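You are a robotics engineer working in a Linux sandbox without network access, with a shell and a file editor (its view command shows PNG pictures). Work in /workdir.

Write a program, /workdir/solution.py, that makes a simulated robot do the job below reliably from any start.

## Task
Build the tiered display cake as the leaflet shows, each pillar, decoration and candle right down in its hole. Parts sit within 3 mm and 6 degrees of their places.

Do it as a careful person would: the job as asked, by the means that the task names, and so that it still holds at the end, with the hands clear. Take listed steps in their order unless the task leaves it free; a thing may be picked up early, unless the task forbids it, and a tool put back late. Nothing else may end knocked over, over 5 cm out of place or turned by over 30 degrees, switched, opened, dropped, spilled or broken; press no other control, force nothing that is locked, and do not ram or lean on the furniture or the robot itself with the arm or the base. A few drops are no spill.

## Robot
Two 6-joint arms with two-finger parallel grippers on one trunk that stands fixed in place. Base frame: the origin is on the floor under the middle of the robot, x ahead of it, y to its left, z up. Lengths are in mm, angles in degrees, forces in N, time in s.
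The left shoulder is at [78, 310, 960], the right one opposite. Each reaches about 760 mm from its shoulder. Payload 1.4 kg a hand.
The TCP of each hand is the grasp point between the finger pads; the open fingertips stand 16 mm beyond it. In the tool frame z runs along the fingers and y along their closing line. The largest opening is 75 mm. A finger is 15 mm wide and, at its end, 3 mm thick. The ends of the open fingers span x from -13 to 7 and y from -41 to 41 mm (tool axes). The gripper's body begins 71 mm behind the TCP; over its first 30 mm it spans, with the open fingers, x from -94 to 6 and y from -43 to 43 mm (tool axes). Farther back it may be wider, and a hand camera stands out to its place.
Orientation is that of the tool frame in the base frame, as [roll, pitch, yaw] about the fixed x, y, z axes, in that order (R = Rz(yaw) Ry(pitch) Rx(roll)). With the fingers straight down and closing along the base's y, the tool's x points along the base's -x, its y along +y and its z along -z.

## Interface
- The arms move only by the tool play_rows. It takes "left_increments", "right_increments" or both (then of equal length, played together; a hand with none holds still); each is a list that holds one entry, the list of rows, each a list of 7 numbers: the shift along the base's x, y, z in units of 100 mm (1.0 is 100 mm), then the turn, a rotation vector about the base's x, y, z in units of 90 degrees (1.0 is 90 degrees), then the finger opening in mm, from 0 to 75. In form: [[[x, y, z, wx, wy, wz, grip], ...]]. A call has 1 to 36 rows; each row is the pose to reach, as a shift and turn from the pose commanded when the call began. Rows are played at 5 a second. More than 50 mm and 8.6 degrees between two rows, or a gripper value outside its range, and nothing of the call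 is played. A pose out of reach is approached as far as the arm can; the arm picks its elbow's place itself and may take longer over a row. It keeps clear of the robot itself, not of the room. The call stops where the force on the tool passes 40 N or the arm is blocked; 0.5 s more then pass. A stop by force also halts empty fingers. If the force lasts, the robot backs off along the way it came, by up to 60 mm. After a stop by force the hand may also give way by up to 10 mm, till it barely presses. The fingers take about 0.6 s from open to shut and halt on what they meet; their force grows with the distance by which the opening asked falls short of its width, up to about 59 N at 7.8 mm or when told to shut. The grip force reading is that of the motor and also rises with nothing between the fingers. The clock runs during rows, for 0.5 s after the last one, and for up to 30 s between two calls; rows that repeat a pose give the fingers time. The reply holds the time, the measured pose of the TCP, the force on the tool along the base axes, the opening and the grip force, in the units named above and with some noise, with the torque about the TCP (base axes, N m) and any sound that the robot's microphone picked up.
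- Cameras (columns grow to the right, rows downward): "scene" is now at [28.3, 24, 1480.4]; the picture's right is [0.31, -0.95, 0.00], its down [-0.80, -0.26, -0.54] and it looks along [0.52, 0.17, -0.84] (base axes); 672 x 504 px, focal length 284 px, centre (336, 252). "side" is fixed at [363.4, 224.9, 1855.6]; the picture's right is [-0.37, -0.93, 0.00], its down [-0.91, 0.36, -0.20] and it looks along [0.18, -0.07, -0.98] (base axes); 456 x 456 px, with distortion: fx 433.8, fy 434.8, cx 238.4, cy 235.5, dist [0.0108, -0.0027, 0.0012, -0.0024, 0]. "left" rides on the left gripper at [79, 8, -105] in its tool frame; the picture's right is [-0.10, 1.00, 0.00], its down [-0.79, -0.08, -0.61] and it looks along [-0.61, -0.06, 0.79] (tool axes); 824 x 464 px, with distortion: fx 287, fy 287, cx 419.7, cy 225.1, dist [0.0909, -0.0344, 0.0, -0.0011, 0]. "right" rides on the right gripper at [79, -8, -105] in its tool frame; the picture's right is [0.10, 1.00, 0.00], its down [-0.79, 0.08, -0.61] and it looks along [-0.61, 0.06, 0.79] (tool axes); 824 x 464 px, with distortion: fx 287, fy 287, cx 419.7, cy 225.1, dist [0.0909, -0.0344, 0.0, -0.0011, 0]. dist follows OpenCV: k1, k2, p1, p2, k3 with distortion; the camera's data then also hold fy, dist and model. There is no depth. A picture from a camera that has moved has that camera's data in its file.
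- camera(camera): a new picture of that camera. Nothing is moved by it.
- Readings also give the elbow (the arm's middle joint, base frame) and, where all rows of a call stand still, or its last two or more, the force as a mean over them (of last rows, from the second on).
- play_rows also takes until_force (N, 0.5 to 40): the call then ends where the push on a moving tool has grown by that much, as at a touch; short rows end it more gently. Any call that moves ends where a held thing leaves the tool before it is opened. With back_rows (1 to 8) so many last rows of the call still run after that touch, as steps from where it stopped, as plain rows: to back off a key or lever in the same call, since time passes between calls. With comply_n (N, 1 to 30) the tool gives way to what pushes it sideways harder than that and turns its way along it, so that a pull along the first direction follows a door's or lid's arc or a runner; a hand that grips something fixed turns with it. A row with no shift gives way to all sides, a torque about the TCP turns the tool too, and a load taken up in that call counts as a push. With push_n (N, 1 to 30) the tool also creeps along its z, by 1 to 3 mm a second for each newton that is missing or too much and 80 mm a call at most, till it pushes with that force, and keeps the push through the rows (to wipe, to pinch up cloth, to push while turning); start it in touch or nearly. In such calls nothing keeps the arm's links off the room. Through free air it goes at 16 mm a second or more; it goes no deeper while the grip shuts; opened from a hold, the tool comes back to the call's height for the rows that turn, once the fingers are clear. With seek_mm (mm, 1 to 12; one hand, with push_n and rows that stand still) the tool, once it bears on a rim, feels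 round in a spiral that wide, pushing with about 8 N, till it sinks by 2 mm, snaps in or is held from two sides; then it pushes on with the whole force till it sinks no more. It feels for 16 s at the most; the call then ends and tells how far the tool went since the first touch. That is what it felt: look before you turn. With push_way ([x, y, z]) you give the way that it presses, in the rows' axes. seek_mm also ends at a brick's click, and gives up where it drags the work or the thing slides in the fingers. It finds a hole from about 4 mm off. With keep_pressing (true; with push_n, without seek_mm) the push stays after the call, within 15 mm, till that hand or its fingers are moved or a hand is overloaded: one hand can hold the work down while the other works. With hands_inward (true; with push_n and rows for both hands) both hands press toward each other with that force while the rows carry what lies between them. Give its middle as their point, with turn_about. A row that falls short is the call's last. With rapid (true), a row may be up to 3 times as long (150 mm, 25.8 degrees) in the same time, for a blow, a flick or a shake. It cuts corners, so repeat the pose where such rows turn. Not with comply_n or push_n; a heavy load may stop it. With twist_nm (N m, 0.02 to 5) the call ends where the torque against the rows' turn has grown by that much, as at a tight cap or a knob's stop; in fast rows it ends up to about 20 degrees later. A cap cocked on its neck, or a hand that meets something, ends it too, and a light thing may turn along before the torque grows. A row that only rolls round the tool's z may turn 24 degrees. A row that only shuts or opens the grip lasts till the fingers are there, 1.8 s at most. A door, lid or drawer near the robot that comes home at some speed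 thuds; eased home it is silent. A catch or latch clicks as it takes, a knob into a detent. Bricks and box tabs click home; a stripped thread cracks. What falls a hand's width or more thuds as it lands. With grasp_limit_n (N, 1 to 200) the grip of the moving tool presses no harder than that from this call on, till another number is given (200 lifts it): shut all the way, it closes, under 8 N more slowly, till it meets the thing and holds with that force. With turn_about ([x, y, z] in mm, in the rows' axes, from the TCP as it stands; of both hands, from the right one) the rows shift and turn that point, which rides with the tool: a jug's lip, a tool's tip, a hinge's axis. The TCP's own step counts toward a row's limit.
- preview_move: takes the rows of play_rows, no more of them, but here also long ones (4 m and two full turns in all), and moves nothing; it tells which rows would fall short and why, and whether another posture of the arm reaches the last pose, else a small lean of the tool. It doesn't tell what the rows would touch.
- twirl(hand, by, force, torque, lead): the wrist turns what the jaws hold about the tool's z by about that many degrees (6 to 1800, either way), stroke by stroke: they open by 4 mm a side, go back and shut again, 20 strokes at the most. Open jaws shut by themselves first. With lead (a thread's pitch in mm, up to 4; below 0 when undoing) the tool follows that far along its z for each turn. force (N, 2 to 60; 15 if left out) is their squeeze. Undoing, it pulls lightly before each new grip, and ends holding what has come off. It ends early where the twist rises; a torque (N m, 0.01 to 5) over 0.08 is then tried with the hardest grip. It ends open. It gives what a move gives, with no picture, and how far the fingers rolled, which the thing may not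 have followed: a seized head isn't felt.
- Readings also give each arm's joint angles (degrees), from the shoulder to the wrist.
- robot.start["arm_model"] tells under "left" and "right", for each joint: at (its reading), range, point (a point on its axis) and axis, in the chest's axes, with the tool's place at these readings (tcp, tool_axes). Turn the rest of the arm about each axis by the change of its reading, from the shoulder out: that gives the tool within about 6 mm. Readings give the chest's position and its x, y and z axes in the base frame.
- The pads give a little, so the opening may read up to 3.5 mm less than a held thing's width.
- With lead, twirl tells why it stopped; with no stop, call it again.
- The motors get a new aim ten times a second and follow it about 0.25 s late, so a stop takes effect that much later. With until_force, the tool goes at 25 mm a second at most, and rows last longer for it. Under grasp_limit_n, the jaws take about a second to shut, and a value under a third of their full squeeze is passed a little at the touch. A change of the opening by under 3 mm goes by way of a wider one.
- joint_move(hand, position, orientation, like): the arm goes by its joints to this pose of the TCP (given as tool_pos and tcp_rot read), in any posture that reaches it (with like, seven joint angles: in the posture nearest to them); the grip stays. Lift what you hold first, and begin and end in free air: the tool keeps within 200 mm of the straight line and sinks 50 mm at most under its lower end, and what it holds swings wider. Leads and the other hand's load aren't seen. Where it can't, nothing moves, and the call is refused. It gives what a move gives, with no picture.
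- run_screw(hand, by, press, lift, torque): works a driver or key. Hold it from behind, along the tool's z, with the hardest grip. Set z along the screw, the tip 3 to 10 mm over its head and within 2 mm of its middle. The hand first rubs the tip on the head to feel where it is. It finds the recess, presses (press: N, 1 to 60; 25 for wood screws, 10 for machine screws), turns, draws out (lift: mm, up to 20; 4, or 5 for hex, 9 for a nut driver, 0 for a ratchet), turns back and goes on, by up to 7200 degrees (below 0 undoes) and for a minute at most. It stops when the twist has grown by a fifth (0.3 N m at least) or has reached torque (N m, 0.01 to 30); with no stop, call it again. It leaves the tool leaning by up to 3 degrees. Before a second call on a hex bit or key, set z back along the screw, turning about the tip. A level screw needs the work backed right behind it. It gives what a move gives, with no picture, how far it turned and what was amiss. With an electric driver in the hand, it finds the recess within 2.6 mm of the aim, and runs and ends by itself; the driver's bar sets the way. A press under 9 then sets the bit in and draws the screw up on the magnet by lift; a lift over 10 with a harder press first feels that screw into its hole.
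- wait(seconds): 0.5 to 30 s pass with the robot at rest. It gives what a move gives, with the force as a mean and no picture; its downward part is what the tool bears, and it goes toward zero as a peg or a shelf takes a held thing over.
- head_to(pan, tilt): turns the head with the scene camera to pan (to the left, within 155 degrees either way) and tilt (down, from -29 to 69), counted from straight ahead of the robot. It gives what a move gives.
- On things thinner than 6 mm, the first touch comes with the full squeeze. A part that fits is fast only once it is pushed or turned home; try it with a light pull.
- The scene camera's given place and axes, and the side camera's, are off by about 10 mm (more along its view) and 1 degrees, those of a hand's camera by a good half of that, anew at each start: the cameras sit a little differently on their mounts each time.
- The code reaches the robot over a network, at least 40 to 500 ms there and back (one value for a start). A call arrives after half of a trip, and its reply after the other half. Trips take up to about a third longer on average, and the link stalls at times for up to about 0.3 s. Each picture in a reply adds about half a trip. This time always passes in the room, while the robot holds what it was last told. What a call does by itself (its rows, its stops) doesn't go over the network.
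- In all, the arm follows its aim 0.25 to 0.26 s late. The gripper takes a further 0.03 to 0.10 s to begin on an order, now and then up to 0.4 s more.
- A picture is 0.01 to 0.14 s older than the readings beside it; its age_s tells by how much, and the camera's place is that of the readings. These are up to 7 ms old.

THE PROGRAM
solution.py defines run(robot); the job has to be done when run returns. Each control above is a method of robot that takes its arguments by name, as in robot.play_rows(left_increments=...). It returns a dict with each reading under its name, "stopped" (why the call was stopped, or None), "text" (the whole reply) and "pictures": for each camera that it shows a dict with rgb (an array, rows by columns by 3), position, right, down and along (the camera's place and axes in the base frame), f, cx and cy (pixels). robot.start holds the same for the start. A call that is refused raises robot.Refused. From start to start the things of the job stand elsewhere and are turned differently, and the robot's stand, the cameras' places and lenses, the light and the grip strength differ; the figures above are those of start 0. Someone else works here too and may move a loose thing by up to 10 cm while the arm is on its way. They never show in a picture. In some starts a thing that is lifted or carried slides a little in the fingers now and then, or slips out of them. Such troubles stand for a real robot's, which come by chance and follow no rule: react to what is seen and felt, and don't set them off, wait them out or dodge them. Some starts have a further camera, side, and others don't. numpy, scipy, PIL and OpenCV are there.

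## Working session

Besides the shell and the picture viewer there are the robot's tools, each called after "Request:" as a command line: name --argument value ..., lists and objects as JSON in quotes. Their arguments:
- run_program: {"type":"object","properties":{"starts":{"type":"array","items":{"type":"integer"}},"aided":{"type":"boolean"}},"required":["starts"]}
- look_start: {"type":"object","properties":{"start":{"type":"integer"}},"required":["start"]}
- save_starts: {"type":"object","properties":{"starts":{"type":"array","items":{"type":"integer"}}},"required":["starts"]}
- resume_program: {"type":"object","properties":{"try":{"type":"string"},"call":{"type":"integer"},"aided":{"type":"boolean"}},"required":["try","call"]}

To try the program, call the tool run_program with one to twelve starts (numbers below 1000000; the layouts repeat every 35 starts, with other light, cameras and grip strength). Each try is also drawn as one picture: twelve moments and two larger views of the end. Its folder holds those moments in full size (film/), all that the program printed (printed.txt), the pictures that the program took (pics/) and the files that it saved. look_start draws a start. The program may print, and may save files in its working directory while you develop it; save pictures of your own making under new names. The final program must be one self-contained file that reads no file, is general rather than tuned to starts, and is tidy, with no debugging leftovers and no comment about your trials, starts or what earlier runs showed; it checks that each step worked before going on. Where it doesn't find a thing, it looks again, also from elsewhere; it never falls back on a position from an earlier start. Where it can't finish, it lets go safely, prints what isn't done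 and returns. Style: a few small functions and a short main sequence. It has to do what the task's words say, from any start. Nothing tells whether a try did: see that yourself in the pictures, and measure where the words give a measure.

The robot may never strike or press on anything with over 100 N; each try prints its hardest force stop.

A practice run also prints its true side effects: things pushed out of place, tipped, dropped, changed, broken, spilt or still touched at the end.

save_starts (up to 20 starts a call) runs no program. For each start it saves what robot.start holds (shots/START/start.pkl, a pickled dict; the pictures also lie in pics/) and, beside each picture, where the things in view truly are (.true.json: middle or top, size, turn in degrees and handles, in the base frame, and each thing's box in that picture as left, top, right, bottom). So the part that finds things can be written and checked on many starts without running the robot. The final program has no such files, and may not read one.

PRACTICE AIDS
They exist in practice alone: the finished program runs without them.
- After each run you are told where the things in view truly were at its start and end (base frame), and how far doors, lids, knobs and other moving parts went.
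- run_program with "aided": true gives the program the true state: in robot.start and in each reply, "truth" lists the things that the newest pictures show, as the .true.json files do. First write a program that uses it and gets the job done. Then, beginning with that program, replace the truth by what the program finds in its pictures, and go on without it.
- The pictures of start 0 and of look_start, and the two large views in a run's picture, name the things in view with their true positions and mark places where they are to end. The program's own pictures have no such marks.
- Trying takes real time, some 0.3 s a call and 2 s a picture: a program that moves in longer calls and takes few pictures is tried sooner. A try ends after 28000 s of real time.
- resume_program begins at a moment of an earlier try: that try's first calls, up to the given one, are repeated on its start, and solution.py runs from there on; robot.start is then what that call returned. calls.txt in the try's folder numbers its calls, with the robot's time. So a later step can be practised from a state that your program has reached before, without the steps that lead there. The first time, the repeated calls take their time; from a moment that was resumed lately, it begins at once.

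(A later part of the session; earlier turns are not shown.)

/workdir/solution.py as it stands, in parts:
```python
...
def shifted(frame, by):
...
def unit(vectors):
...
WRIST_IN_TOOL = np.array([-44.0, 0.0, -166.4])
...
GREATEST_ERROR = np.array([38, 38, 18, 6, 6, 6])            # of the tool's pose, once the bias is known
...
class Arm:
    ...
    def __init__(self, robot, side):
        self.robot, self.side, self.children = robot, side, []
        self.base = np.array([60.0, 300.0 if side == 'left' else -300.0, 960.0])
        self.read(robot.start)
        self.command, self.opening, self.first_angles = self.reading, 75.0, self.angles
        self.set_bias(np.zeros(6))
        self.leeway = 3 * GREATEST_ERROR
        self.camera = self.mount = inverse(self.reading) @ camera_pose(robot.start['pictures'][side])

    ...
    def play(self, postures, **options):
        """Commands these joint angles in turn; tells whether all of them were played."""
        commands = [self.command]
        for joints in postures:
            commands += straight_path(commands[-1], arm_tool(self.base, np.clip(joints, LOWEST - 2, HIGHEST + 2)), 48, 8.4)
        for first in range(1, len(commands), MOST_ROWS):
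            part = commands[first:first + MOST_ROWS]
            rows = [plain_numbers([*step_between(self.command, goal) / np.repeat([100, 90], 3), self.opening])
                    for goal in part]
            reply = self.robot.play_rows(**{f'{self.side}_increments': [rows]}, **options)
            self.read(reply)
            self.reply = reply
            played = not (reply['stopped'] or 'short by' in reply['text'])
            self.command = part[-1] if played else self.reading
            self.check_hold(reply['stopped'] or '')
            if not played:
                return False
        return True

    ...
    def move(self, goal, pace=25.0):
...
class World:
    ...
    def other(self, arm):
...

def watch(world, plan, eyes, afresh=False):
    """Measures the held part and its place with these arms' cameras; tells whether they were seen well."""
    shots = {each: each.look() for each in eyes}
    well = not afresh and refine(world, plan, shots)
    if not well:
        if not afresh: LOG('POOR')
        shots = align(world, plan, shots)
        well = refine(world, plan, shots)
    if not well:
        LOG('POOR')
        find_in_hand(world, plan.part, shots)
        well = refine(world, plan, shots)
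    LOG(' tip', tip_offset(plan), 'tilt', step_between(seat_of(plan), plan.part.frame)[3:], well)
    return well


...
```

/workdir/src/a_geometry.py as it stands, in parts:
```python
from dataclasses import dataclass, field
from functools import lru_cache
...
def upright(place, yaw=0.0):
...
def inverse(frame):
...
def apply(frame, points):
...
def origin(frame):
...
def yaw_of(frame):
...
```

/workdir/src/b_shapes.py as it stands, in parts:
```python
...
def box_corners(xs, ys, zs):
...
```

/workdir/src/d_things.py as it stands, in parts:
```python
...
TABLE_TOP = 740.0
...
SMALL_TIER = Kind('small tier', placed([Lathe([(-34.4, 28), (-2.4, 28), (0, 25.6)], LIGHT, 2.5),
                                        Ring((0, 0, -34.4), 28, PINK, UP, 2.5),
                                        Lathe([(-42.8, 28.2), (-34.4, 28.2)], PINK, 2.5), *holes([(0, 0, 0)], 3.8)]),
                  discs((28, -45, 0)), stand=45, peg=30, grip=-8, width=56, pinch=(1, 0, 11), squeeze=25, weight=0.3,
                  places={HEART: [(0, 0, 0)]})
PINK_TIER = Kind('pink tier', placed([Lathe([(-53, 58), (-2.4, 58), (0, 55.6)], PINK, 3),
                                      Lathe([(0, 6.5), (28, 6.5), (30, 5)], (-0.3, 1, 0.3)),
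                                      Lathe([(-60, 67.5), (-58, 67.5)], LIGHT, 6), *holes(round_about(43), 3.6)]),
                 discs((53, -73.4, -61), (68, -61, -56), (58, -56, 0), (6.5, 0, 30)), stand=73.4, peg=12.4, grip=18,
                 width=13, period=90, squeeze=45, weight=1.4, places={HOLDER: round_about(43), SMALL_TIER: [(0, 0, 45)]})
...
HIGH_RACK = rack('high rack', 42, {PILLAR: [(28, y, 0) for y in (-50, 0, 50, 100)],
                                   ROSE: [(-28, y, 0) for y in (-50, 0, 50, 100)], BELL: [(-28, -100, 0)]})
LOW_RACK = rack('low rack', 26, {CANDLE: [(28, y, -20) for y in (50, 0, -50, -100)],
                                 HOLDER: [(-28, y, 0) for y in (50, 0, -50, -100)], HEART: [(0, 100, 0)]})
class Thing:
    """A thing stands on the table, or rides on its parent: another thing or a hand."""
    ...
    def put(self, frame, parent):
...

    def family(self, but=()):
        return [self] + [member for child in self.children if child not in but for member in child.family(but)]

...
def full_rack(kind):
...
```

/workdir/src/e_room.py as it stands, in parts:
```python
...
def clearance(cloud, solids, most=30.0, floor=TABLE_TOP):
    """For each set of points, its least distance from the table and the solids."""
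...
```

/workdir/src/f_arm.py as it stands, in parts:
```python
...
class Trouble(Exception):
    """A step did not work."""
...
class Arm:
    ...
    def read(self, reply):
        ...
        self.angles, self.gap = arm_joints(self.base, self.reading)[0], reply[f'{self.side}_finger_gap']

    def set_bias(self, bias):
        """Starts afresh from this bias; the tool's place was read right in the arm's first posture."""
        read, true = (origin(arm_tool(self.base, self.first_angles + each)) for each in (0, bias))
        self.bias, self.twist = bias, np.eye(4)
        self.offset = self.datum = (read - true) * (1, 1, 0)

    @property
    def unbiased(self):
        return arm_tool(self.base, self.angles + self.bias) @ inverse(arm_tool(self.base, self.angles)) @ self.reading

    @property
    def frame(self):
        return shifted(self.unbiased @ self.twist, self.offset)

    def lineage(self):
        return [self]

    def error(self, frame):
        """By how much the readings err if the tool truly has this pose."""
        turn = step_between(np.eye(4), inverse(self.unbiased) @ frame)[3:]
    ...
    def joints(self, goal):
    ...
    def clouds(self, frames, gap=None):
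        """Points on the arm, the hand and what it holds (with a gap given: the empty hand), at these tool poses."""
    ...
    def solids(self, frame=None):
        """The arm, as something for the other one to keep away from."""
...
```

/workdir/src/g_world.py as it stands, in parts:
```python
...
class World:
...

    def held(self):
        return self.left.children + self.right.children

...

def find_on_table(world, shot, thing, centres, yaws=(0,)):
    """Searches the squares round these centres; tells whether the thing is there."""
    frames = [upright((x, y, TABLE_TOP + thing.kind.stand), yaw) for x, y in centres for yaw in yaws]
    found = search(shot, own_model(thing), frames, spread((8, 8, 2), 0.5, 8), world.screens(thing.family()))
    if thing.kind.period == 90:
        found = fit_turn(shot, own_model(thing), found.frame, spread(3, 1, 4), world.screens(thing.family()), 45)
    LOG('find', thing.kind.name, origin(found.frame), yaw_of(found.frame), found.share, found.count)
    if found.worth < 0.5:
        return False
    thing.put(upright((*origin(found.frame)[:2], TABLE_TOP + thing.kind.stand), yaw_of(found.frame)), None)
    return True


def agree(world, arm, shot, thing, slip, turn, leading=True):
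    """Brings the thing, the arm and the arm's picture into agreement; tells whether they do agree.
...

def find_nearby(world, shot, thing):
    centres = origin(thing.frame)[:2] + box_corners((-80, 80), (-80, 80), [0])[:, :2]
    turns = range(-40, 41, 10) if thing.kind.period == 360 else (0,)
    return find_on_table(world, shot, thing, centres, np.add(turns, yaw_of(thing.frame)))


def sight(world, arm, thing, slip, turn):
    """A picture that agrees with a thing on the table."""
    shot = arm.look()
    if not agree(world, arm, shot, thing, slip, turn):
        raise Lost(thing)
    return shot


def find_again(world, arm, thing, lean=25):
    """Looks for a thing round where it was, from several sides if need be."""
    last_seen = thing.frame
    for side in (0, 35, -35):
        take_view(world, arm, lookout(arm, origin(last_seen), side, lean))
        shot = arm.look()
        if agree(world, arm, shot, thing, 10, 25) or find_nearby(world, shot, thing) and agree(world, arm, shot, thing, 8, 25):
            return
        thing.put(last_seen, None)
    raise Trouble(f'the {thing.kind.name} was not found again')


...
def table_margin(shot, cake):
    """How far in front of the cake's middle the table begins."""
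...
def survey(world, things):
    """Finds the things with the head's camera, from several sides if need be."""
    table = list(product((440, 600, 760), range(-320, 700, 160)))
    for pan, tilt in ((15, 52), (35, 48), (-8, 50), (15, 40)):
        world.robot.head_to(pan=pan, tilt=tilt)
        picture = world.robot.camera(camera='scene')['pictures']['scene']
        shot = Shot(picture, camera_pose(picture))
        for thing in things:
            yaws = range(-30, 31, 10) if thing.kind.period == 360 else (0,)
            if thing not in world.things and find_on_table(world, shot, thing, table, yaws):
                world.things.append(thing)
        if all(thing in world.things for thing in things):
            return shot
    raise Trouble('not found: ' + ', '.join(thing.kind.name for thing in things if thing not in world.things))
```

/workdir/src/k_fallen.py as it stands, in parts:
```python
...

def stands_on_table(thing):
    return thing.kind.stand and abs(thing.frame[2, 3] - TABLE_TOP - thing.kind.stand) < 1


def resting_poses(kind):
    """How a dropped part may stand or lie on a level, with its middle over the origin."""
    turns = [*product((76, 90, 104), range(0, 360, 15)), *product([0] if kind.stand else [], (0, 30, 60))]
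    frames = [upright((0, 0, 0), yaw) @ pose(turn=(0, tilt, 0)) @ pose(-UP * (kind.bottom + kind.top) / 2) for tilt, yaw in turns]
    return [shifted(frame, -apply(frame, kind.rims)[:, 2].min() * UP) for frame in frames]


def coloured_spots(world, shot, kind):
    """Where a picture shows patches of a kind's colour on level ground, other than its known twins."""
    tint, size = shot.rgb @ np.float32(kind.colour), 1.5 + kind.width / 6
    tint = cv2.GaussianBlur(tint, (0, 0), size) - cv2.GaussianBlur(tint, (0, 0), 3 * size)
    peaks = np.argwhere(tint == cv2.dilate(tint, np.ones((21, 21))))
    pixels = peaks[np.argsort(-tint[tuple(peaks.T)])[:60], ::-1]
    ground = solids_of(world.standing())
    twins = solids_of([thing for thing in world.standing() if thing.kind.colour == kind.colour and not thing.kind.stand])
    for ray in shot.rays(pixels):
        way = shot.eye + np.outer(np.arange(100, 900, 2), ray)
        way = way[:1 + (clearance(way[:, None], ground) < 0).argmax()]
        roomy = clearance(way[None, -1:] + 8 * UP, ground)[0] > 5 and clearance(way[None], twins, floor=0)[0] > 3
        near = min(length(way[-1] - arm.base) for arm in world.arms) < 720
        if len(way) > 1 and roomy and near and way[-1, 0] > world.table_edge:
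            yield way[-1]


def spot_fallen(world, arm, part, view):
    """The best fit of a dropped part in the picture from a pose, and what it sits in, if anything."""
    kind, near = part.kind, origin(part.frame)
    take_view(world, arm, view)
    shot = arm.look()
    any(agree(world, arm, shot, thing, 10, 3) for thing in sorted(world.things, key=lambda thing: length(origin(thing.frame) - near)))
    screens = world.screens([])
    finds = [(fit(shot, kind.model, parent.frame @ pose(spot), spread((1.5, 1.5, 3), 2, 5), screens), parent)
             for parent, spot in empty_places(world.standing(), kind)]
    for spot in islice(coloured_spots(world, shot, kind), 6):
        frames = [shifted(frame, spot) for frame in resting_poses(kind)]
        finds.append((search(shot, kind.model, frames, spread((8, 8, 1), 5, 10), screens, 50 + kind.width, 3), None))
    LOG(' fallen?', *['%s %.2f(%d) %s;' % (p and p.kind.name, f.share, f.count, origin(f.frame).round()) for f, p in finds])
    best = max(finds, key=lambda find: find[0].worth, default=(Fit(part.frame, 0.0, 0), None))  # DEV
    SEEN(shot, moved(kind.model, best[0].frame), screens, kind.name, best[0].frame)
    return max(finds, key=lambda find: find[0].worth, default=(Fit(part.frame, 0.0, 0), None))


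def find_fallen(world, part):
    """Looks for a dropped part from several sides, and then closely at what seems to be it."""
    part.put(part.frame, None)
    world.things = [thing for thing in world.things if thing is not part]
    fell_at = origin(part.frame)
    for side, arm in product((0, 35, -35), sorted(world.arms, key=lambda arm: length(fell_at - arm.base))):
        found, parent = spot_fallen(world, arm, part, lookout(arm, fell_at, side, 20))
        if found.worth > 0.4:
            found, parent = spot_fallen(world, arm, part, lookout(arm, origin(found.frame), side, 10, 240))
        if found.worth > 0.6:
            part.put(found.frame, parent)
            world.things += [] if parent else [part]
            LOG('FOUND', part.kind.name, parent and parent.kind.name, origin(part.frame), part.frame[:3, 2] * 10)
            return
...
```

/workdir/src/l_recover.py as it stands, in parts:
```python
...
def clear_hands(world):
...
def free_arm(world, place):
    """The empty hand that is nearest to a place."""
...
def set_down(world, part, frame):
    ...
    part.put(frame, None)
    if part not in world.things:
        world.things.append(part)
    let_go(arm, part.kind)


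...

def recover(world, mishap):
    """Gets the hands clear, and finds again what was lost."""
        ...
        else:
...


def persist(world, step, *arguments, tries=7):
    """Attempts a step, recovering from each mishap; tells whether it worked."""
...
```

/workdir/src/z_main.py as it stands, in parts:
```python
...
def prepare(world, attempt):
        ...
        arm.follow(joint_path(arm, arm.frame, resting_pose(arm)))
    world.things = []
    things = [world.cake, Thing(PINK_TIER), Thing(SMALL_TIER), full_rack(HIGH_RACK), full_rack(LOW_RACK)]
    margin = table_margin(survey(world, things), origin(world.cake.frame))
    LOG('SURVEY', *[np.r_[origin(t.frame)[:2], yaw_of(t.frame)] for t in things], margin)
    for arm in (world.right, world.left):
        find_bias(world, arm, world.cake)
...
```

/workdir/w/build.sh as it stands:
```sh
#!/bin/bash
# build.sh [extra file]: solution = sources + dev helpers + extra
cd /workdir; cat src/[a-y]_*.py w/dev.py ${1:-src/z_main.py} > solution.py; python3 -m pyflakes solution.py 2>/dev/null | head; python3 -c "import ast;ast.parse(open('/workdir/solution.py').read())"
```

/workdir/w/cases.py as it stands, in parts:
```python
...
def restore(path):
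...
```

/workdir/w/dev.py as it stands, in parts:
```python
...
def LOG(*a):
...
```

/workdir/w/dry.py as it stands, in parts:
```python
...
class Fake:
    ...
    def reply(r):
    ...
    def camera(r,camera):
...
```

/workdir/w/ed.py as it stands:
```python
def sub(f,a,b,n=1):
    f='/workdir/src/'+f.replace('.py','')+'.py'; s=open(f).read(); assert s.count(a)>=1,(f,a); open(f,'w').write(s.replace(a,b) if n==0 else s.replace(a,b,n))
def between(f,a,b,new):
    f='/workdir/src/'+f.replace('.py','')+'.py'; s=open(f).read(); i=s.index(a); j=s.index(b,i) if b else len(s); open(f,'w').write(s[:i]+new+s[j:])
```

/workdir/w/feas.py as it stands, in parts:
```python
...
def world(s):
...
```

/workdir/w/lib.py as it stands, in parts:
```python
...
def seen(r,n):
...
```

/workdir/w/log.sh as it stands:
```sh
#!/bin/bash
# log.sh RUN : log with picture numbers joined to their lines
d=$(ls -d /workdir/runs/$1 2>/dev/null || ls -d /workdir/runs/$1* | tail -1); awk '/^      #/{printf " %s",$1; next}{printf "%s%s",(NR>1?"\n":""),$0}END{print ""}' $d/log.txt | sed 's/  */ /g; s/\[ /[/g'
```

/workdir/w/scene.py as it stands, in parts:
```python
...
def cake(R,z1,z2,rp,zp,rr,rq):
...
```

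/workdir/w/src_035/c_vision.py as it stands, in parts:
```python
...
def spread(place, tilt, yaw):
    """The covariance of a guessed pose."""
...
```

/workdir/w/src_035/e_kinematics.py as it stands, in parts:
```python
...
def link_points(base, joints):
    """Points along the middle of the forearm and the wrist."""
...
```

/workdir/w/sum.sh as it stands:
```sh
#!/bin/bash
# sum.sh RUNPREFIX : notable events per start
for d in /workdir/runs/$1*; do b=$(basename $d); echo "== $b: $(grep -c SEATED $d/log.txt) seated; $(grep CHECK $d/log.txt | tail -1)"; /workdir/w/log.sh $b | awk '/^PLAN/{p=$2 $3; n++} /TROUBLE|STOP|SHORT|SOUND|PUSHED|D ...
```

View /workdir/w/a.png

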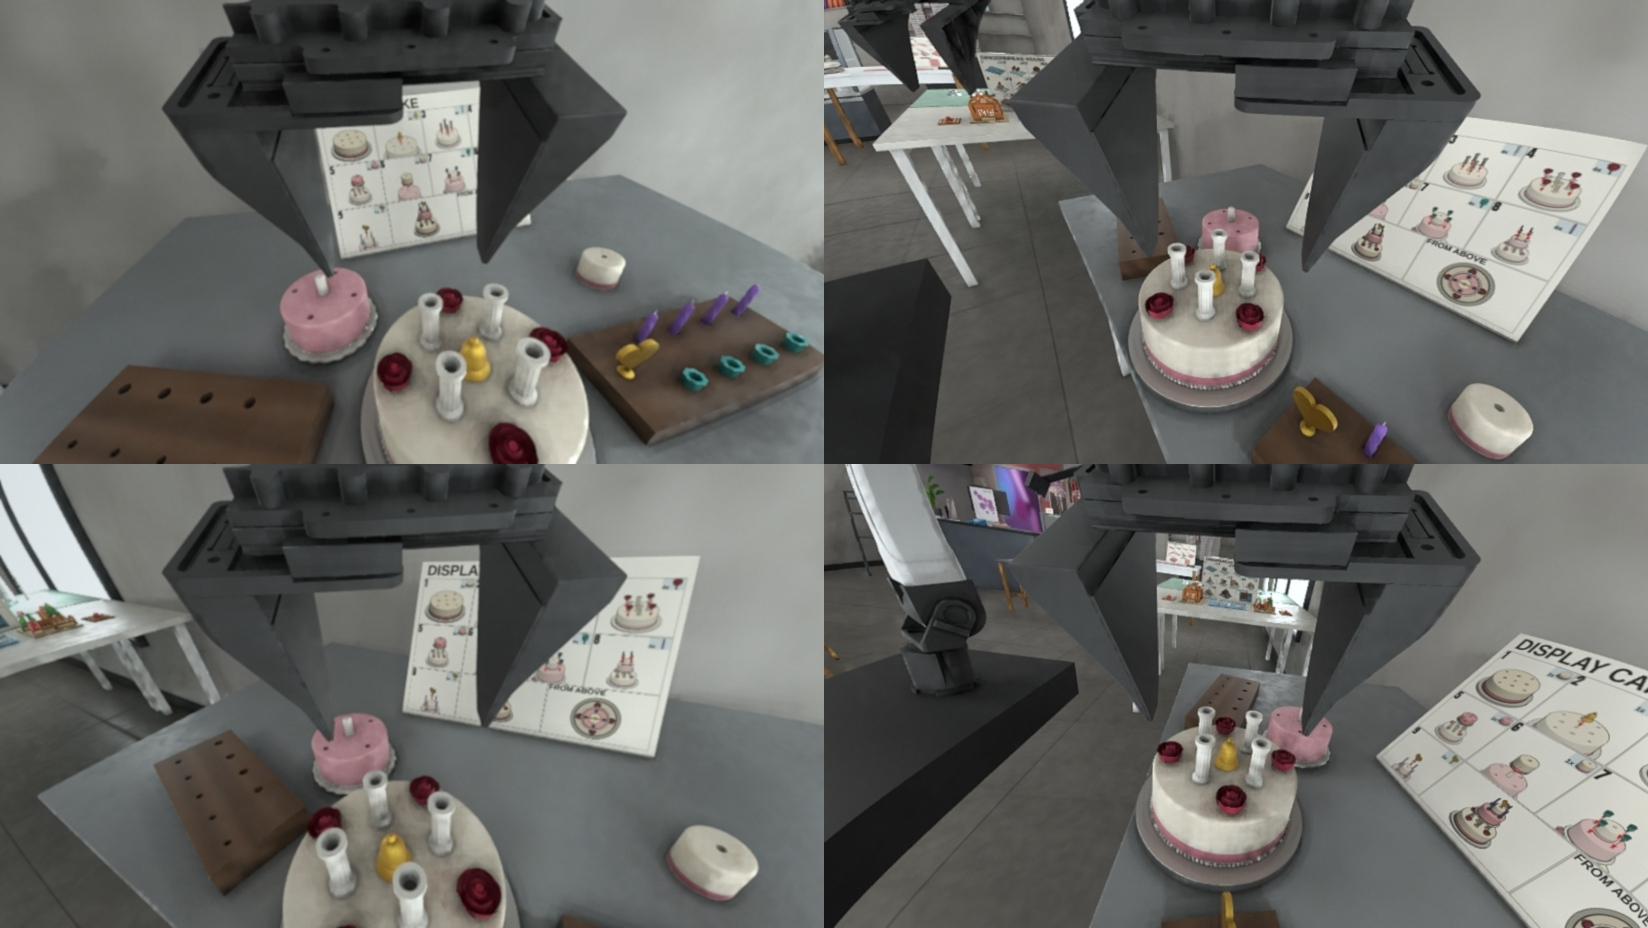

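```bash
cd /workdir/w; cat > t.py <<'E'
from ed import *
sub('a_geometry', "from dataclasses import", "from contextlib import suppress\nfrom dataclasses import")
sub('g_world', """    thing.put(upright((*origin(found.frame)[:2], TABLE_TOP + thing.kind.stand), yaw_of(found.frame)), None)
    return True
""", """    thing.stand_under(found.frame)
    return True
""")
sub('d_things', """    def family(self, but=()):""", """    def stand_under(self, frame):
        self.put(upright((*origin(frame)[:2], TABLE_TOP + self.kind.stand), yaw_of(frame)), None)

    def family(self, but=()):""")
sub('d_things', """    @property
    def rims(self):""", """    @property
    def radius(self):
        return max(width + radius for _, width, radius, _, _ in self.solids)

    @property
    def rims(self):""")
between('g_world', "        for thing in things:\n            yaws = range(-30", None, """        things = [thing for thing in things if not find_on_table(world, shot, thing, table, 0)]
        if not things:
            return shot
    raise Trouble('not found: ' + ', '.join(thing.kind.name for thing in things))
""")
sub('g_world', """def find_on_table(world, shot, thing, centres, yaws=(0,)):
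    \"\"\"Searches the squares round these centres; tells whether the thing is there.\"\"\"
    frames = [upright((x, y, TABLE_TOP + thing.kind.stand), yaw) for x, y in centres for yaw in yaws]
""", """def find_on_table(world, shot, thing, centres):
    \"\"\"Searches the squares round these centres; tells whether the thing is there.\"\"\"
    yaws = yaw_of(thing.frame) + (np.arange(-40, 41, 10) if thing.kind.period == 360 else np.zeros(1))
    frames = [upright((x, y, TABLE_TOP + thing.kind.stand), yaw) for x, y in centres for yaw in yaws]
""")
sub('g_world', "find_on_table(world, shot, thing, table, 0)", "find_on_table(world, shot, thing, table)")
between('g_world', "def find_nearby(", "def sight(", "")
sub('g_world', """    last_seen = thing.frame
""", """    last_seen = thing.frame
    nearby = origin(last_seen)[:2] + box_corners((-80, 80), (-80, 80), [0])[:, :2]
""")
sub('g_world', """        if agree(world, arm, shot, thing, 10, 25) or find_nearby(world, shot, thing) and agree(world, arm, shot, thing, 8, 25):
            return
""", """        if agree(world, arm, shot, thing, 10, 25):
            return
        if find_on_table(world, shot, thing, nearby) and agree(world, arm, shot, thing, 8, 25):
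            return
""")
sub('z_main', """    world.things = []
    things = [world.cake, Thing(PINK_TIER), Thing(SMALL_TIER), full_rack(HIGH_RACK), full_rack(LOW_RACK)]
    margin = table_margin(survey(world, things), origin(world.cake.frame))
    LOG('SURVEY', *[np.r_[origin(t.frame)[:2], yaw_of(t.frame)] for t in things], margin)
""", """    world.things = [world.cake, Thing(PINK_TIER), Thing(SMALL_TIER), full_rack(HIGH_RACK), full_rack(LOW_RACK)]
    margin = table_margin(survey(world, world.things), origin(world.cake.frame))
    LOG('SURVEY', *[np.r_[origin(t.frame)[:2], yaw_of(t.frame)] for t in world.things], margin)
""")
sub('g_world', """    def held(self):""", """    def add(self, thing):
        if thing not in self.things:
            self.things.append(thing)

    def held(self):""")
sub('l_recover', """    if part not in world.things:
        world.things.append(part)
""", """    world.add(part)
""")
between('l_recover', "def recover(", "def persist(", '''def find_standing(world, thing):
    """Looks for a tier or rack on the table: round where it was, or else with the head's camera."""
    thing.stand_under(thing.frame)
    world.add(thing)
    try:
        find_again(world, free_arm(world, origin(thing.frame)), thing)
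    except Trouble:
        clear_hands(world)
        survey(world, [thing])
        find_again(world, free_arm(world, origin(thing.frame)), thing)


def find_lost(world, thing):
    """Tiers and racks are looked for standing on the table, and the cake's parts also wherever they may lie."""
    if not thing.kind.peg:
        return find_standing(world, thing)
    if thing.kind.stand:
        with suppress(Trouble):
            return find_standing(world, thing)
    find_fallen(world, thing)


def recover(world, mishap):
    """Gets the hands clear, and finds again what was lost."""
    clear_hands(world)
    if isinstance(mishap, Lost):
        find_lost(world, mishap.thing if isinstance(mishap, Fallen) else mishap.thing.root)
        clear_hands(world)


''')
between('k_fallen', "def stands_on_table(", "def resting_poses(", "")
sub('k_fallen', "1.5 + kind.width / 6", "1.5 + kind.radius / 3")
sub('k_fallen', "screens, 50 + kind.width, 3)", "screens, 50 + 2 * kind.radius, 3)")
sub('k_fallen', "spread((1.5, 1.5, 3), 2, 5), screens)", "spread((3, 3, 5), 3, 8), screens)")
sub('k_fallen', """            world.things += [] if parent else [part]
""", """            if not parent:
                world.add(part)
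""")
E
python3 t.py; cd ..; w/build.sh; grep -v "^ *#\|moved\|try \|repeat" runs/038_start84/log.txt | grep -B16 -A3 -m1 "SHORT" | cut -c1-170;  grep -v "^ *#\|moved\|try \|repeat\|SHORT" runs/038_start84/log.txt | grep -A42 -m1 "CHECK candle call 6[0-4]" | tail -30 | cut -c1-150; grep -n "SHORT\|CHECK candle call" runs/038_start84/log.txt | cut -c1-40 | tr '\n' ' '
```

```text
 grasp miss [-0.4  0.4 -0.2  0.1  0.3  0.1]
 gripped candle 6.60 [ 1.0 -0.9 -0.2 -0.3 -0.4 -0.0] 24.30
 lifted 6.60 [-0.3  0.4 -3.3  0.2  0.1  0.0] [ 0.0 -0.2 -2.5]
  in hand 1 [ 0.1 -0.4  0.0 -0.3 -0.1  0.0] 0.86
SEATING 0 -78.62 11.84 11.84
 side view 15.00 128 0.37
  travel left [ 451.6  182.8 1037.0] rise 270 0 spare 3.0 [11.6 11.1] 28
  travel right [ 333.5   97.1 1060.1] rise 0 0 spare 12.0 [30.0 30.0] 29
  in hand 1 [ 0.1 -1.7 -0.1 -1.9 -0.2 -0.0] 0.89
  sight left large tier [ 2.3 -4.5 -4.5  0.5 -0.1 -0.3] share 0.87 511
  sight right large tier [ 1.8 14.0  4.5  1.1 -0.3  0.4] share 0.87 628
  adjust l/large tier 0.88(451) l/candle holder 0.87(60) l/candle 0.91(101) r/large tier 0.86(567) r/candle holder 0.92(61) r/candle 0.99(96)
 tip [-0.5  2.4 40.7] tilt [-1.9 -0.4  0.2] True
   settle [ 0.2 -0.5  0.6 -0.2  0.1 -0.2]
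  adjust l/large tier 0.83(443) l/candle holder 0.91(54) l/candle 0.93(101) r/large tier 0.84(565) r/candle holder 0.93(61) r/candle 1.00(95)
 tip [ 0.4 -0.9 15.9] tilt [ 0.2 -0.0 -0.3] True
SHORT 654 ['left hand out of reach, approached as far as the arm can: row 4 (row 4: the arm would meet the other arm; short by 6.0 mm and 1.0 degrees)']
  adjust l/large tier 0.83(447) l/candle holder 0.89(54) l/candle 0.93(101) r/large tier 0.84(565) r/candle holder 0.96(56) r/candle 1.00(92)
 tip [ 0.7 -0.9 13.3] tilt [ 0.3  0.1 -0.2] True
SHORT 658 ['left hand out of reach, approached as far as the arm can: row 1 (row 1: the arm would meet the other arm; short by 7.0 mm and 1.0 degrees)']
  sight left low rack [-2.7 -1.6  0.3  0.0 -0.2 -0.0] share 0.86 421
  adjust l/low rack 0.85(389) l/candle 0.72(32)
   settle [-0.4  0.4 -0.2  0.1  0.3  0.1]
 grasp miss [-0.4  0.4 -0.2  0.1  0.3  0.1]
 gripped candle 6.60 [ 1.0 -0.9 -0.2 -0.3 -0.4 -0.0] 24.30
 lifted 6.60 [-0.3  0.4 -3.3  0.2  0.1  0.0] [ 0.0 -0.2 -2.5]
  in hand 1 [ 0.1 -0.4  0.0 -0.3 -0.1  0.0] 0.86
SEATING 0 -78.62 11.84 11.84
 side view 15.00 128 0.37
  travel left [ 451.6  182.8 1037.0] rise 270 0 spare 3.0 [11.6 11.1] 28
  travel right [ 333.5   97.1 1060.1] rise 0 0 spare 12.0 [30.0 30.0] 29
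  in hand 1 [ 0.1 -1.7 -0.1 -1.9 -0.2 -0.0] 0.89
  sight left large tier [ 2.3 -4.5 -4.5  0.5 -0.1 -0.3] share 0.87 511
  sight right large tier [ 1.8 14.0  4.5  1.1 -0.3  0.4] share 0.87 628
  adjust l/large tier 0.88(451) l/candle holder 0.87(60) l/candle 0.91(101) r/large tier 0.86(567) r/candle holder 0.92(61) r/candle 0.99(96)
 tip [-0.5  2.4 40.7] tilt [-1.9 -0.4  0.2] True
   settle [ 0.2 -0.5  0.6 -0.2  0.1 -0.2]
  adjust l/large tier 0.83(443) l/candle holder 0.91(54) l/candle 0.93(101) r/large tier 0.84(565) r/candle holder 0.93(61) r/candle 1.00(95)
 tip [ 0.4 -0.9 15.9] tilt [ 0.2 -0.0 -0.3] True
  adjust l/large tier 0.83(447) l/candle holder 0.89(54) l/candle 0.93(101) r/large tier 0.84(565) r/candle holder 0.96(56) r/candle 1.00(92)
 tip [ 0.7 -0.9 13.3] tilt [ 0.3  0.1 -0.2] True
   settle [ 0.8  2.7 -1.3  0.0  0.7  0.1]
   settle [ 0.8  2.6 -1.7  0.1  0.7  0.2]
   settle [ 0.9  2.6 -1.7  0.1  0.7  0.2]
  adjust l/large tier 0.83(454) l/candle holder 0.96(55) l/candle 0.94(101) r/large tier 0.85(563) r/candle holder 0.95(55) r/candle 1.00(95)
 tip [-0.3  1.4 13.2] tilt [ 0.1  0.7 -0.0] True
   settle [ 0.2  1.5 -1.8  0.1  0.7 -0.0]
   settle [ 0.2  1.5 -1.9  0.1  0.7 -0.0]
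   settle [ 0.3  1.6 -1.9  0.1  0.7 -0.0]
  adjust l/large tier 0.82(457) l/candle holder 0.98(54) l/candle 0.93(101) r/large tier 0.85(563) r/candle holder 0.91(56) r/candle 1.00(95)
1271:CHECK candle call 591 sim 1448.50 r 1357:CHECK candle call 629 sim 1548.70 r 1413:SHORT 654 ['left hand out of reach, 1422:SHORT 658 ['left hand out of reach, 1424:SHORT 659 ['left hand out of reach, 1426:SHORT 660 ['left hand out of reach, 1436:SHORT 663 ['left hand out of reach, 1438:SHORT 664 ['left hand out of reach, 1440:SHORT 665 ['left hand out of reach, 1450:SHORT 668 ['left hand out of reach, 1452:SHORT 669 ['left hand out of reach, 1454:SHORT 670 ['left hand out of reach, 1464:SHORT 673 ['left hand out of reach, 1466:SHORT 674 ['left hand out of reach, 1468:SHORT 675 ['left hand out of reach, 1478:SHORT 678 ['left hand out of reach, 1480:SHORT 679 ['left hand out of reach, 1482:SHORT 680 ['left hand out of reach, 1492:SHORT 683 ['left hand out of reach, 1501:SHORT 686 ['left hand out of reach, 1502:SHORT 687 ['left hand out of reach, 1504:SHORT 688 ['left hand out of reach, 1506:SHORT 689 ['left hand out of reach, 1516:SHORT 692 ['left hand out of reach, 1518:SHORT 693 ['left hand out of reach, 1520:SHORT 694 ['left hand out of reach, 1530:SHORT 697 ['left hand out of reach, 1532:SHORT 698 ['left hand out of reach, 1534:SHORT 699 ['left hand out of reach, 1544:SHORT 702 ['left hand out of reach, 1546:SHORT 703 ['left hand out of reach, 1548:SHORT 704 ['left hand out of reach, 1558:SHORT 707 ['left hand out of reach, 1560:SHORT 708 ['left hand out of reach, 1562:SHORT 709 ['left hand out of reach, 1572:SHORT 712 ['left hand out of reach, 1581:SHORT 715 ['left hand out of reach, 1584:SHORT 716 ['left hand out of reach, 1637:CHECK candle call 738 sim 1726.80 r 1714:CHECK candle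 call 771 sim 1806.80 r 
```

```bash
cd /workdir/w; ls ../runs/038_start84/pics/*.json | sed 's/.*\///' | awk -F_ '$1>880 && $1<1000' | tr '\n' ' ' | cut -c1-300; cat > t1.py <<'E'
from cases import *
W=restore('/workdir/runs/038_start84/state0629.pkl')
L=open('/workdir/runs/038_start84/log.txt').read().splitlines()
i=[k for k,l in enumerate(L) if l.startswith('SHORT 654')][0]
ns=[int(l.strip()[1:]) for l in L[i:i+9] if l.strip().startswith('#')]; print(ns)
fr=[seen('038_start84',n).frame@inverse(a.camera) for n,a in zip(ns,W.arms)]
for a,f in zip(W.arms,fr): print(a.side,origin(f),a.joints(f),'\n',link_points(a.base,a.joints(f))[[0,5,6]],origin(f@a.camera))
cl=W.right.clouds([fr[1]],75)[0]; cL=W.left.clouds([fr[0]],8)[0]
d=np.linalg.norm(cl[:,None]-cL[None],axis=-1); k=np.unravel_index(d.argmin(),d.shape); print(d.min(),cl[k[0]],apply(inverse(fr[1]),cl[k[0]]),cL[k[1]],apply(inverse(fr[0]),cL[k[1]]))
print(clearance(cl[None],W.left.solids(fr[0]),100))
pickle.dump([a.joints(f) for a,f in zip(W.arms,fr)],open('/tmp/j84.pkl','wb'))
E
python3 t1.py
```

```text
883_left.json 885_left.json 886_left.json 890_right.json 891_right.json 
[220, 221]
left [ 455.16  175.13 1014.7 ] [ -5.97  25.89  53.96  91.14 -38.55  73.28] 
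 [[ 194.55  285.93 1197.5 ]
 [ 441.56  260.1  1241.93]
 [ 453.08  258.89 1168.84]] [ 440.58  291.82 1045.92]
right [ 331.64   89.7  1058.44] [ 66.7   37.6   28.97  91.5  -43.97  58.52] 
 [[ 131.62 -133.68 1169.16]
 [ 223.19   78.94 1269.48]
 [ 234.12  104.32 1200.83]] [ 207.63   80.24 1064.81]
69.17707053951216 [ 347.56  138.59 1170.7 ] [-97.  46. -61.] [ 412.78  154.94 1154.42] [ -97.  -46. -101.]
[68.63]
```

```bash
cd /workdir/w; cat > t.py <<'E'
from ed import *
sub('f_arm', """            played = not (reply['stopped'] or 'short by' in reply['text'])
""", """            self.crowded = 'meet the other arm' in reply['text']
            played = not (reply['stopped'] or 'short by' in reply['text'])
""")
sub('f_arm', """        self.leeway = 3 * GREATEST_ERROR
""", """        self.leeway, self.crowded = 3 * GREATEST_ERROR, False
""")
sub('j_place', '''def watch(world, plan, eyes, afresh=False):
    """Measures the held part and its place with these arms' cameras; tells whether they were seen well."""
''', '''def make_room(arm, helper):
    """Draws the helping hand back a little if it was in the other one's way."""
    if arm.crowded:
        away = (apply(helper.frame, WRIST_IN_TOOL) - apply(arm.frame, WRIST_IN_TOOL)) * (1, 1, 0)
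        helper.move(shifted(helper.frame, 18 * unit(away)))
        arm.crowded = False


def watch(world, plan, eyes, afresh=False):
    """Measures the held part and its place with these arms' cameras; tells whether they were seen well."""
    make_room(plan.arm, world.other(plan.arm))
''')
E
python3 t.py; cd ..; cat w/resume.sh; w/resume.sh 038_start78 374; grep -n "^RESUME" solution.py | cut -c1-50; grep -H "TROUBLE\|POOR\|NOTE impl" runs/038_start{8,9}*/log.txt | cut -c1-120 | sort | uniq -c
```

```text
#!/bin/bash
# resume.sh RUN CALL [extra]: build with that state
cd /workdir; w/build.sh $3; python3 - "$1" "$2" <<'PY'
import sys,glob,base64
f=sorted(glob.glob('/workdir/runs/%s*'%sys.argv[1]))[0]+'/state%04d.pkl'%int(sys.argv[2])
s=open('/workdir/solution.py').read().replace('RESUME=None','RESUME=%r'%base64.b64encode(open(f,'rb').read())); open('/workdir/solution.py','w').write(s)
PY
2048:RESUME=b'gASVkiQAAAAAAABNdgGMBWNsYXNzlIwFV29y
      1 runs/038_start84/log.txt:TROUBLE the candle did not go into its place
```

Request:
resume_program --try "038_start78" --call 374

```text
start 78: the program ran to its end; ended at 2035 s after 440 calls; force stops 1, the hardest at 41 N; side effects: none; picture: runs/039_start78/film.png
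truly, at the start (base frame, mm): large cake tier middle [526.0, 242.0, 781.0], turned -87.0 degrees; cake pillar middle [510.0, 608.0, 796.0], turned -105.0 degrees; sugar rose middle [456.0, 622.0, 781.0], turned -105.0 degrees; candle holder middle [461.0, -146.0, 765.0], turned -81.0 degrees; cake candle middle [516.0, -137.0, 780.0], turned -81.0 degrees; cake pillar middle [497.0, 560.0, 796.0], turned -105.0 degrees; sugar rose middle [443.0, 574.0, 781.0], turned -105.0 degrees; candle holder middle [453.0, -97.0, 765.0], turned -81.0 degrees; cake candle middle [508.0, -88.0, 780.0], turned -81.0 degrees; cake pillar middle [484.0, 511.0, 796.0], turned -105.0 degrees; sugar rose middle [430.0, 526.0, 781.0], turned -105.0 degrees; candle holder middle [445.0, -47.0, 765.0], turned -81.0 degrees; cake candle middle [500.0, -39.0, 780.0], turned -81.0 degrees; cake pillar middle [471.0, 463.0, 796.0], turned -105.0 degrees; sugar rose middle [417.0, 478.0, 781.0], turned -105.0 degrees; candle holder middle [437.0, 2.0, 765.0], turned -81.0 degrees
truly, at the end (base frame, mm): large cake tier middle [525.0, 243.0, 781.0], turned -86.0 degrees; cake pillar middle [490.0, 273.0, 836.0], turned -140.0 degrees; sugar rose middle [450.0, 237.0, 821.0], turned -153.0 degrees; candle holder middle [524.0, 285.0, 940.0], turned -120.0 degrees; cake candle middle [524.0, 285.0, 977.0], turned -113.0 degrees; cake pillar middle [495.0, 207.0, 836.0], turned -148.0 degrees; sugar rose middle [530.0, 167.0, 821.0], turned -78.0 degrees; candle holder middle [529.0, 200.0, 940.0], turned -8.0 degrees; cake candle middle [529.0, 200.0, 977.0], turned -125.0 degrees; cake pillar middle [556.0, 277.0, 836.0], turned -138.0 degrees; sugar rose middle [600.0, 247.0, 821.0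], turned -138.0 degrees; candle holder middle [483.0, 240.0, 940.0], turned -40.0 degrees; cake candle middle [568.0, 245.0, 977.0], turned -72.0 degrees; cake pillar middle [560.0, 211.0, 836.0], turned -148.0 degrees; sugar rose middle [520.0, 318.0, 821.0], turned -176.0 degrees; candle holder middle [569.0, 245.0, 940.0], turned -41.0 degrees
```

```bash
cd /workdir; w/sum.sh 039 | cut -c1-220; grep -v "^ *#\|moved\|try \|repeat" runs/039_start78/log.txt | head -30 | cut -c1-150; echo ...; grep -v "^ *#\|moved\|try \|repeat" runs/039_start78/log.txt | grep -B22 -A16 "STOPPED" | cut -c1-190
```

```text
== 039_start78: 11 seated; CHECK END call 814 sim 2035.30 real 1716 cpu 206
 1 pinktier: TROUBLE the pink tier is not where it was
 2 pinktier: STOPPED 389 stopped in row 5 (left hand): the force on the tool passed its limit at 41 N (the readings are from after the stop); the commanded pose is now th
 14 heartleft: PUSHED 35.00 [502.8 254.2 822.0] 4.87 home [530.8 241.0 822.0] 2.99
 14 heartleft: PUSHED -25.00 [528.6 244.1 822.0] 5.09 home [530.8 241.0 822.0] 2.99
PLAN pink tier left [40.0 -7.5 -7.5 30.0 30.0] [561.9 287.0 982.4]
  overlook 0 27.29 27.29
  travel left [ 486.9  289.9 1115.2] rise 0 0 spare 2.8 [-6.3 30.0] 10
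  sight left pink tier [-23.1 -48.8   4.4  -4.6   1.5  -7.7] share 0.23 267
TROUBLE the pink tier is not where it was
CHECK trouble call 377 sim 910.30 real 498 cpu 6
  travel left [ 230.0  530.0 1050.0] rise 0 0 spare 12.0 [30.0 30.0] 18
  travel left [ 387.8  282.2 1014.6] rise 0 0 spare 12.0 [30.0 30.0] 15
  sight left pink tier [ 38.4 103.4  24.4  11.2  -5.0 -67.3] share 0.35 360
find pink tier [627.5 398.4 811.1] 9.95 0.54 349
  sight left pink tier [ 11.7   3.0 -16.1  -0.5   1.0  11.4] share 0.98 349
  travel left [ 230.0  530.0 1050.0] rise 0 0 spare 12.0 [30.0 30.0] 15
PLAN pink tier left [40.0  0.0  0.0 30.0 30.0] [642.7 403.2 813.4]
  overlook 46 27.02 29.05
  travel left [600.3 373.1 920.8] rise 0 0 spare 12.0 [30.0 30.0] 20
  sight left pink tier [-4.4  5.1  1.5  0.7 -1.0  0.4] share 0.96 271
  travel left [631.6 405.0 880.1] rise 0 0 spare 4.6 [30.0 22.6] 6
  sight left pink tier [-0.7  4.2  0.7  0.0  0.3  0.3] share 0.98 239
  sight left pink tier [-0.3  0.5 -0.5  0.0  0.0  0.1] share 0.78 276
STOPPED 389 stopped in row 5 (left hand): the force on the tool passed its limit at 41 N (the readings are from after the stop); the commanded pose is
   settle [ 7.2  5.4  4.9  0.2 -1.1 -0.1]
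   settle [ 0.6 -2.1  4.3  0.3 -0.9  0.2]
   settle [ 0.7 -1.2  3.8  0.0 -0.5 -0.1]
 grasp miss [ 0.7 -1.2  3.8  0.0 -0.5 -0.1]
 gripped pink tier 12.30 [-0.2  0.5  0.0  0.1  0.0  0.1] 41.70
 lifted 12.30 [ -5.3  -1.4 -12.1  -0.3   1.4  -0.0] [-0.4 -0.7 -3.8]
  in hand 1 [ 2.2  0.7  9.0 -0.7  1.5  0.0] 0.61
SEATING 0 2.20 30.00 30.00
 side view 17.40 21 0.27
  travel left [447.9 222.2 997.7] rise 90 0 spare 1.1 [ 9.1 25.2] 17
...
PLAN pink tier left [40.0 -7.5 -7.5 30.0 30.0] [561.9 287.0 982.4]
  overlook 0 27.29 27.29
  travel left [ 486.9  289.9 1115.2] rise 0 0 spare 2.8 [-6.3 30.0] 10
  sight left pink tier [-23.1 -48.8   4.4  -4.6   1.5  -7.7] share 0.23 267
TROUBLE the pink tier is not where it was
CHECK trouble call 377 sim 910.30 real 498 cpu 6
  travel left [ 230.0  530.0 1050.0] rise 0 0 spare 12.0 [30.0 30.0] 18
  travel left [ 387.8  282.2 1014.6] rise 0 0 spare 12.0 [30.0 30.0] 15
  sight left pink tier [ 38.4 103.4  24.4  11.2  -5.0 -67.3] share 0.35 360
find pink tier [627.5 398.4 811.1] 9.95 0.54 349
  sight left pink tier [ 11.7   3.0 -16.1  -0.5   1.0  11.4] share 0.98 349
  travel left [ 230.0  530.0 1050.0] rise 0 0 spare 12.0 [30.0 30.0] 15
PLAN pink tier left [40.0  0.0  0.0 30.0 30.0] [642.7 403.2 813.4]
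  overlook 46 27.02 29.05
  travel left [600.3 373.1 920.8] rise 0 0 spare 12.0 [30.0 30.0] 20
  sight left pink tier [-4.4  5.1  1.5  0.7 -1.0  0.4] share 0.96 271
  travel left [631.6 405.0 880.1] rise 0 0 spare 4.6 [30.0 22.6] 6
  sight left pink tier [-0.7  4.2  0.7  0.0  0.3  0.3] share 0.98 239
  sight left pink tier [-0.3  0.5 -0.5  0.0  0.0  0.1] share 0.78 276
STOPPED 389 stopped in row 5 (left hand): the force on the tool passed its limit at 41 N (the readings are from after the stop); the commanded pose is now the measured one
   settle [ 7.2  5.4  4.9  0.2 -1.1 -0.1]
   settle [ 0.6 -2.1  4.3  0.3 -0.9  0.2]
   settle [ 0.7 -1.2  3.8  0.0 -0.5 -0.1]
 grasp miss [ 0.7 -1.2  3.8  0.0 -0.5 -0.1]
 gripped pink tier 12.30 [-0.2  0.5  0.0  0.1  0.0  0.1] 41.70
 lifted 12.30 [ -5.3  -1.4 -12.1  -0.3   1.4  -0.0] [-0.4 -0.7 -3.8]
  in hand 1 [ 2.2  0.7  9.0 -0.7  1.5  0.0] 0.61
SEATING 0 2.20 30.00 30.00
 side view 17.40 21 0.27
  travel left [447.9 222.2 997.7] rise 90 0 spare 1.1 [ 9.1 25.2] 17
  travel right [ 403.8   -2.3 1099.6] rise 0 0 spare 12.0 [30.0 30.0] 26
  in hand 1 [-0.1  0.1 -0.2 -0.0 -0.1  0.2] 0.73
  sight left large tier [ 7.5 -5.6  2.4 -1.3 -0.7  0.8] share 0.90 21
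  sight right large tier [-3.2 -4.7 -2.3 -0.4  0.4  0.7] share 0.71 720
  held by helper [ -0.3   0.6 -14.8  -0.5  -1.6   1.7] 0.80 327
  adjust l/large tier 0.26(19) l/pink tier 0.78(239) r/large tier 0.86(505) r/pink tier 0.93(276)
```

View /workdir/runs/039_start78/film.png

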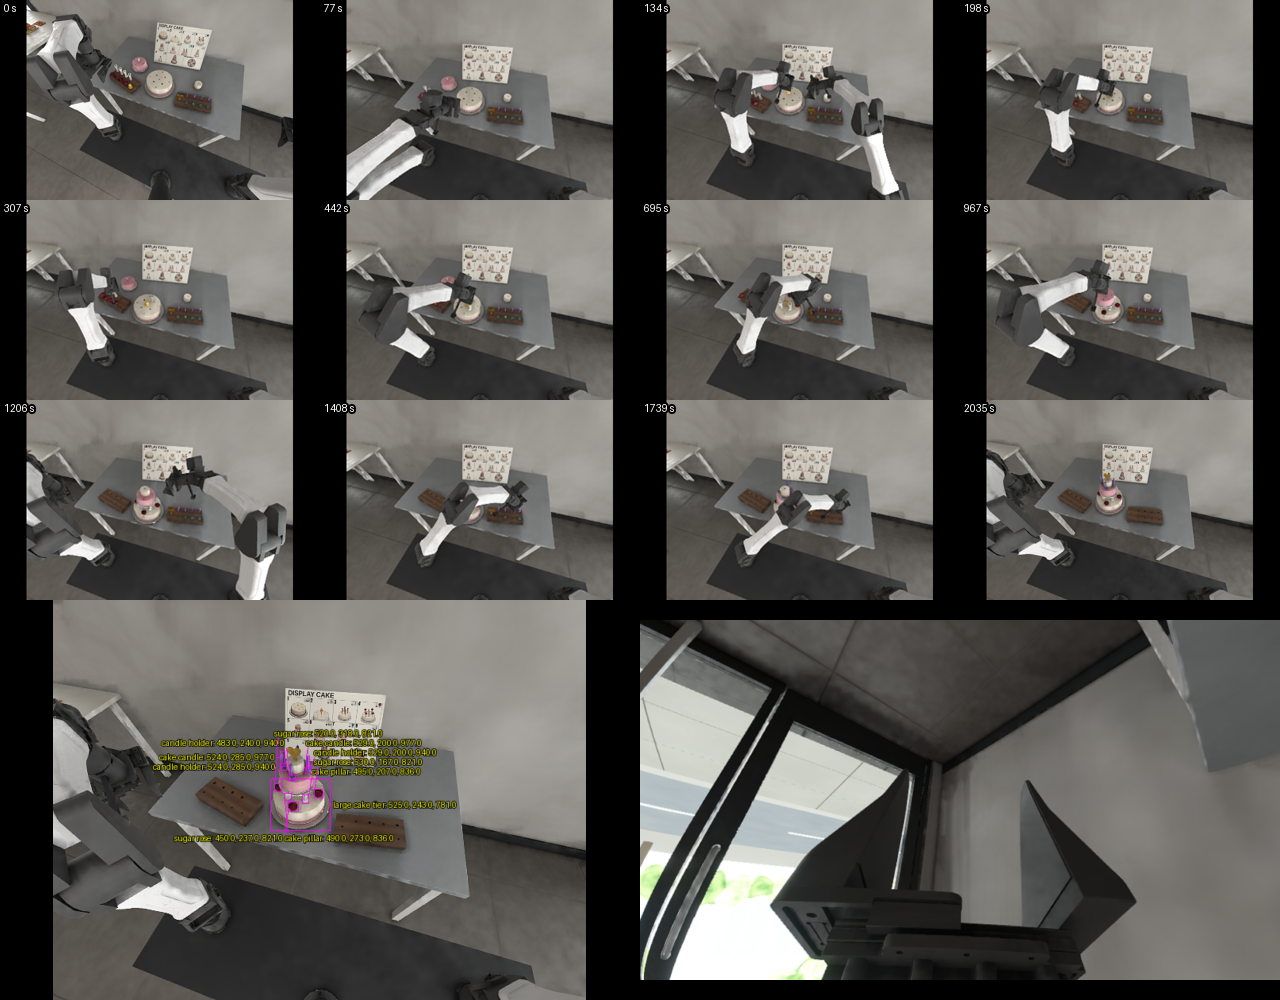

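```bash
cd /workdir/w; ls ../runs/039_start78/pics/*.png | sed 's/.*\///' | head -12 | tr '\n' ' '; head -24 ../runs/039_start78/calls.txt | tr '\n' ';'; grep -n "#" ../runs/039_start78/log.txt | head -5; sed -n 20,48p ../runs/039_start78/log.txt | cut -c1-150; cat > t1.py <<'E'
from cases import *
for f in ('038_start78/state0356.pkl','038_start78/state0374.pkl','039_start78/state0377.pkl'):
    W=restore('/workdir/runs/'+f); a=W.left; print(f,a.error(a.frame),a.datum,a.bias)
for f in sorted(glob.glob('/workdir/runs/039_start78/state*.pkl'))[1:4]:
    W=restore(f); a=W.left; print(f,a.error(a.frame))
E
python3 t1.py
```

```text
422_left.png 426_left.png 429_left.png 432_left.png 434_left.png 440_left.png 444_left.png 445_right.png 450_left.png 451_right.png 453_left.png 454_right.png 1 4.0 s play_rows;2 4.1 s camera;3 8.3 s play_rows;4 12.2 s play_rows;5 12.3 s camera;6 16.6 s play_rows;7 17.7 s head_to;8 17.7 s camera;9 52.3 s play_rows;10 52.4 s camera;11 55.9 s play_rows;12 55.9 s camera;13 59.6 s play_rows;14 59.7 s camera;15 62.0 s play_rows;16 62.1 s camera;17 69.2 s play_rows;18 73.3 s play_rows;19 73.3 s camera;20 76.6 s play_rows;21 76.6 s camera;22 80.6 s play_rows;23 80.7 s camera;24 83.3 s play_rows;5:      #1
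11:      #2
58:      #3
59:      #4
67:      #5
  sight left pink tier [-0.7  4.2  0.7  0.0  0.3  0.3] share 0.98 239
  sight left pink tier [-0.3  0.5 -0.5  0.0  0.0  0.1] share 0.78 276
STOPPED 389 stopped in row 5 (left hand): the force on the tool passed its limit at 41 N (the readings are from after the stop); the commanded pose is
   settle [ 7.2  5.4  4.9  0.2 -1.1 -0.1]
   settle [ 0.6 -2.1  4.3  0.3 -0.9  0.2]
   settle [ 0.7 -1.2  3.8  0.0 -0.5 -0.1]
 grasp miss [ 0.7 -1.2  3.8  0.0 -0.5 -0.1]
 gripped pink tier 12.30 [-0.2  0.5  0.0  0.1  0.0  0.1] 41.70
 lifted 12.30 [ -5.3  -1.4 -12.1  -0.3   1.4  -0.0] [-0.4 -0.7 -3.8]
     try [ 0.2 -0.0  0.1  0.0 -0.4  0.0] 0.22 243
     try [ 2.2  0.7  9.0 -0.7  1.5  0.0] 0.61 239
     try [-0.1 -0.1 -8.0  0.2 -0.7 -0.0] 0.10 247
     try [ 0.6  0.1  8.7 -0.1  0.0  0.2] 0.60 243
     try [ 1.2  1.8  4.2  4.1 -0.0 -0.4] 0.15 247
     try [ 3.1 -0.2  1.0 -1.1 -7.4 -0.1] 0.12 250
     try [-3.6 -1.5  1.7 -4.2 10.3  0.0] -0.02 245
     try [ 2.1  1.6  5.2  2.1 -2.3 -0.0] 0.19 249
     try [-6.9 -2.6  1.6 -7.2 18.4  0.0] -0.05 233
     try [  5.6   2.2   0.8   5.9 -14.5  -0.1] -0.02 261
     try [-10.8  -4.4   3.8 -12.2  30.1   0.1] -0.07 112
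     try [ 12.4   5.0   5.0  13.4 -33.2  -0.0] -0.04 302
  in hand 1 [ 2.2  0.7  9.0 -0.7  1.5  0.0] 0.61
SEATING 0 2.20 30.00 30.00
 side view 17.40 21 0.27
  travel left [447.9 222.2 997.7] rise 90 0 spare 1.1 [ 9.1 25.2] 17
  travel right [ 403.8   -2.3 1099.6] rise 0 0 spare 12.0 [30.0 30.0] 26
     try [-0.1  0.1 -0.2 -0.0 -0.1  0.2] 0.73 240
     try [-0.1  0.1 -0.2 -0.0 -0.1  0.2] 0.63 240
     try [-0.5  0.2 -7.2  0.1  0.1  0.0] 0.15 243
038_start78/state0356.pkl [-0.9  -7.27  0.77  0.82  0.15  1.  ] [ 0.28 -3.66 -0.  ] [ 0.    0.    0.   -0.69  1.49 -1.98]
038_start78/state0374.pkl [-0.86 -7.21  5.    1.17  0.66  0.49] [ 0.28 -3.66 -0.  ] [ 0.    0.    0.   -0.69  1.49 -1.98]
039_start78/state0377.pkl [-0.86 -7.21  5.    1.17  0.66  0.49] [ 0.28 -3.66 -0.  ] [ 0.    0.    0.   -0.69  1.49 -1.98]
/workdir/runs/039_start78/state0415.pkl [ 0.49 -9.47  0.86  1.69  0.37  1.01]
/workdir/runs/039_start78/state0451.pkl [ 1.77 -9.8   1.64  1.36  0.08  1.15]
/workdir/runs/039_start78/state0486.pkl [ 1.97 -9.15  4.24  0.07  0.22  1.74]
```

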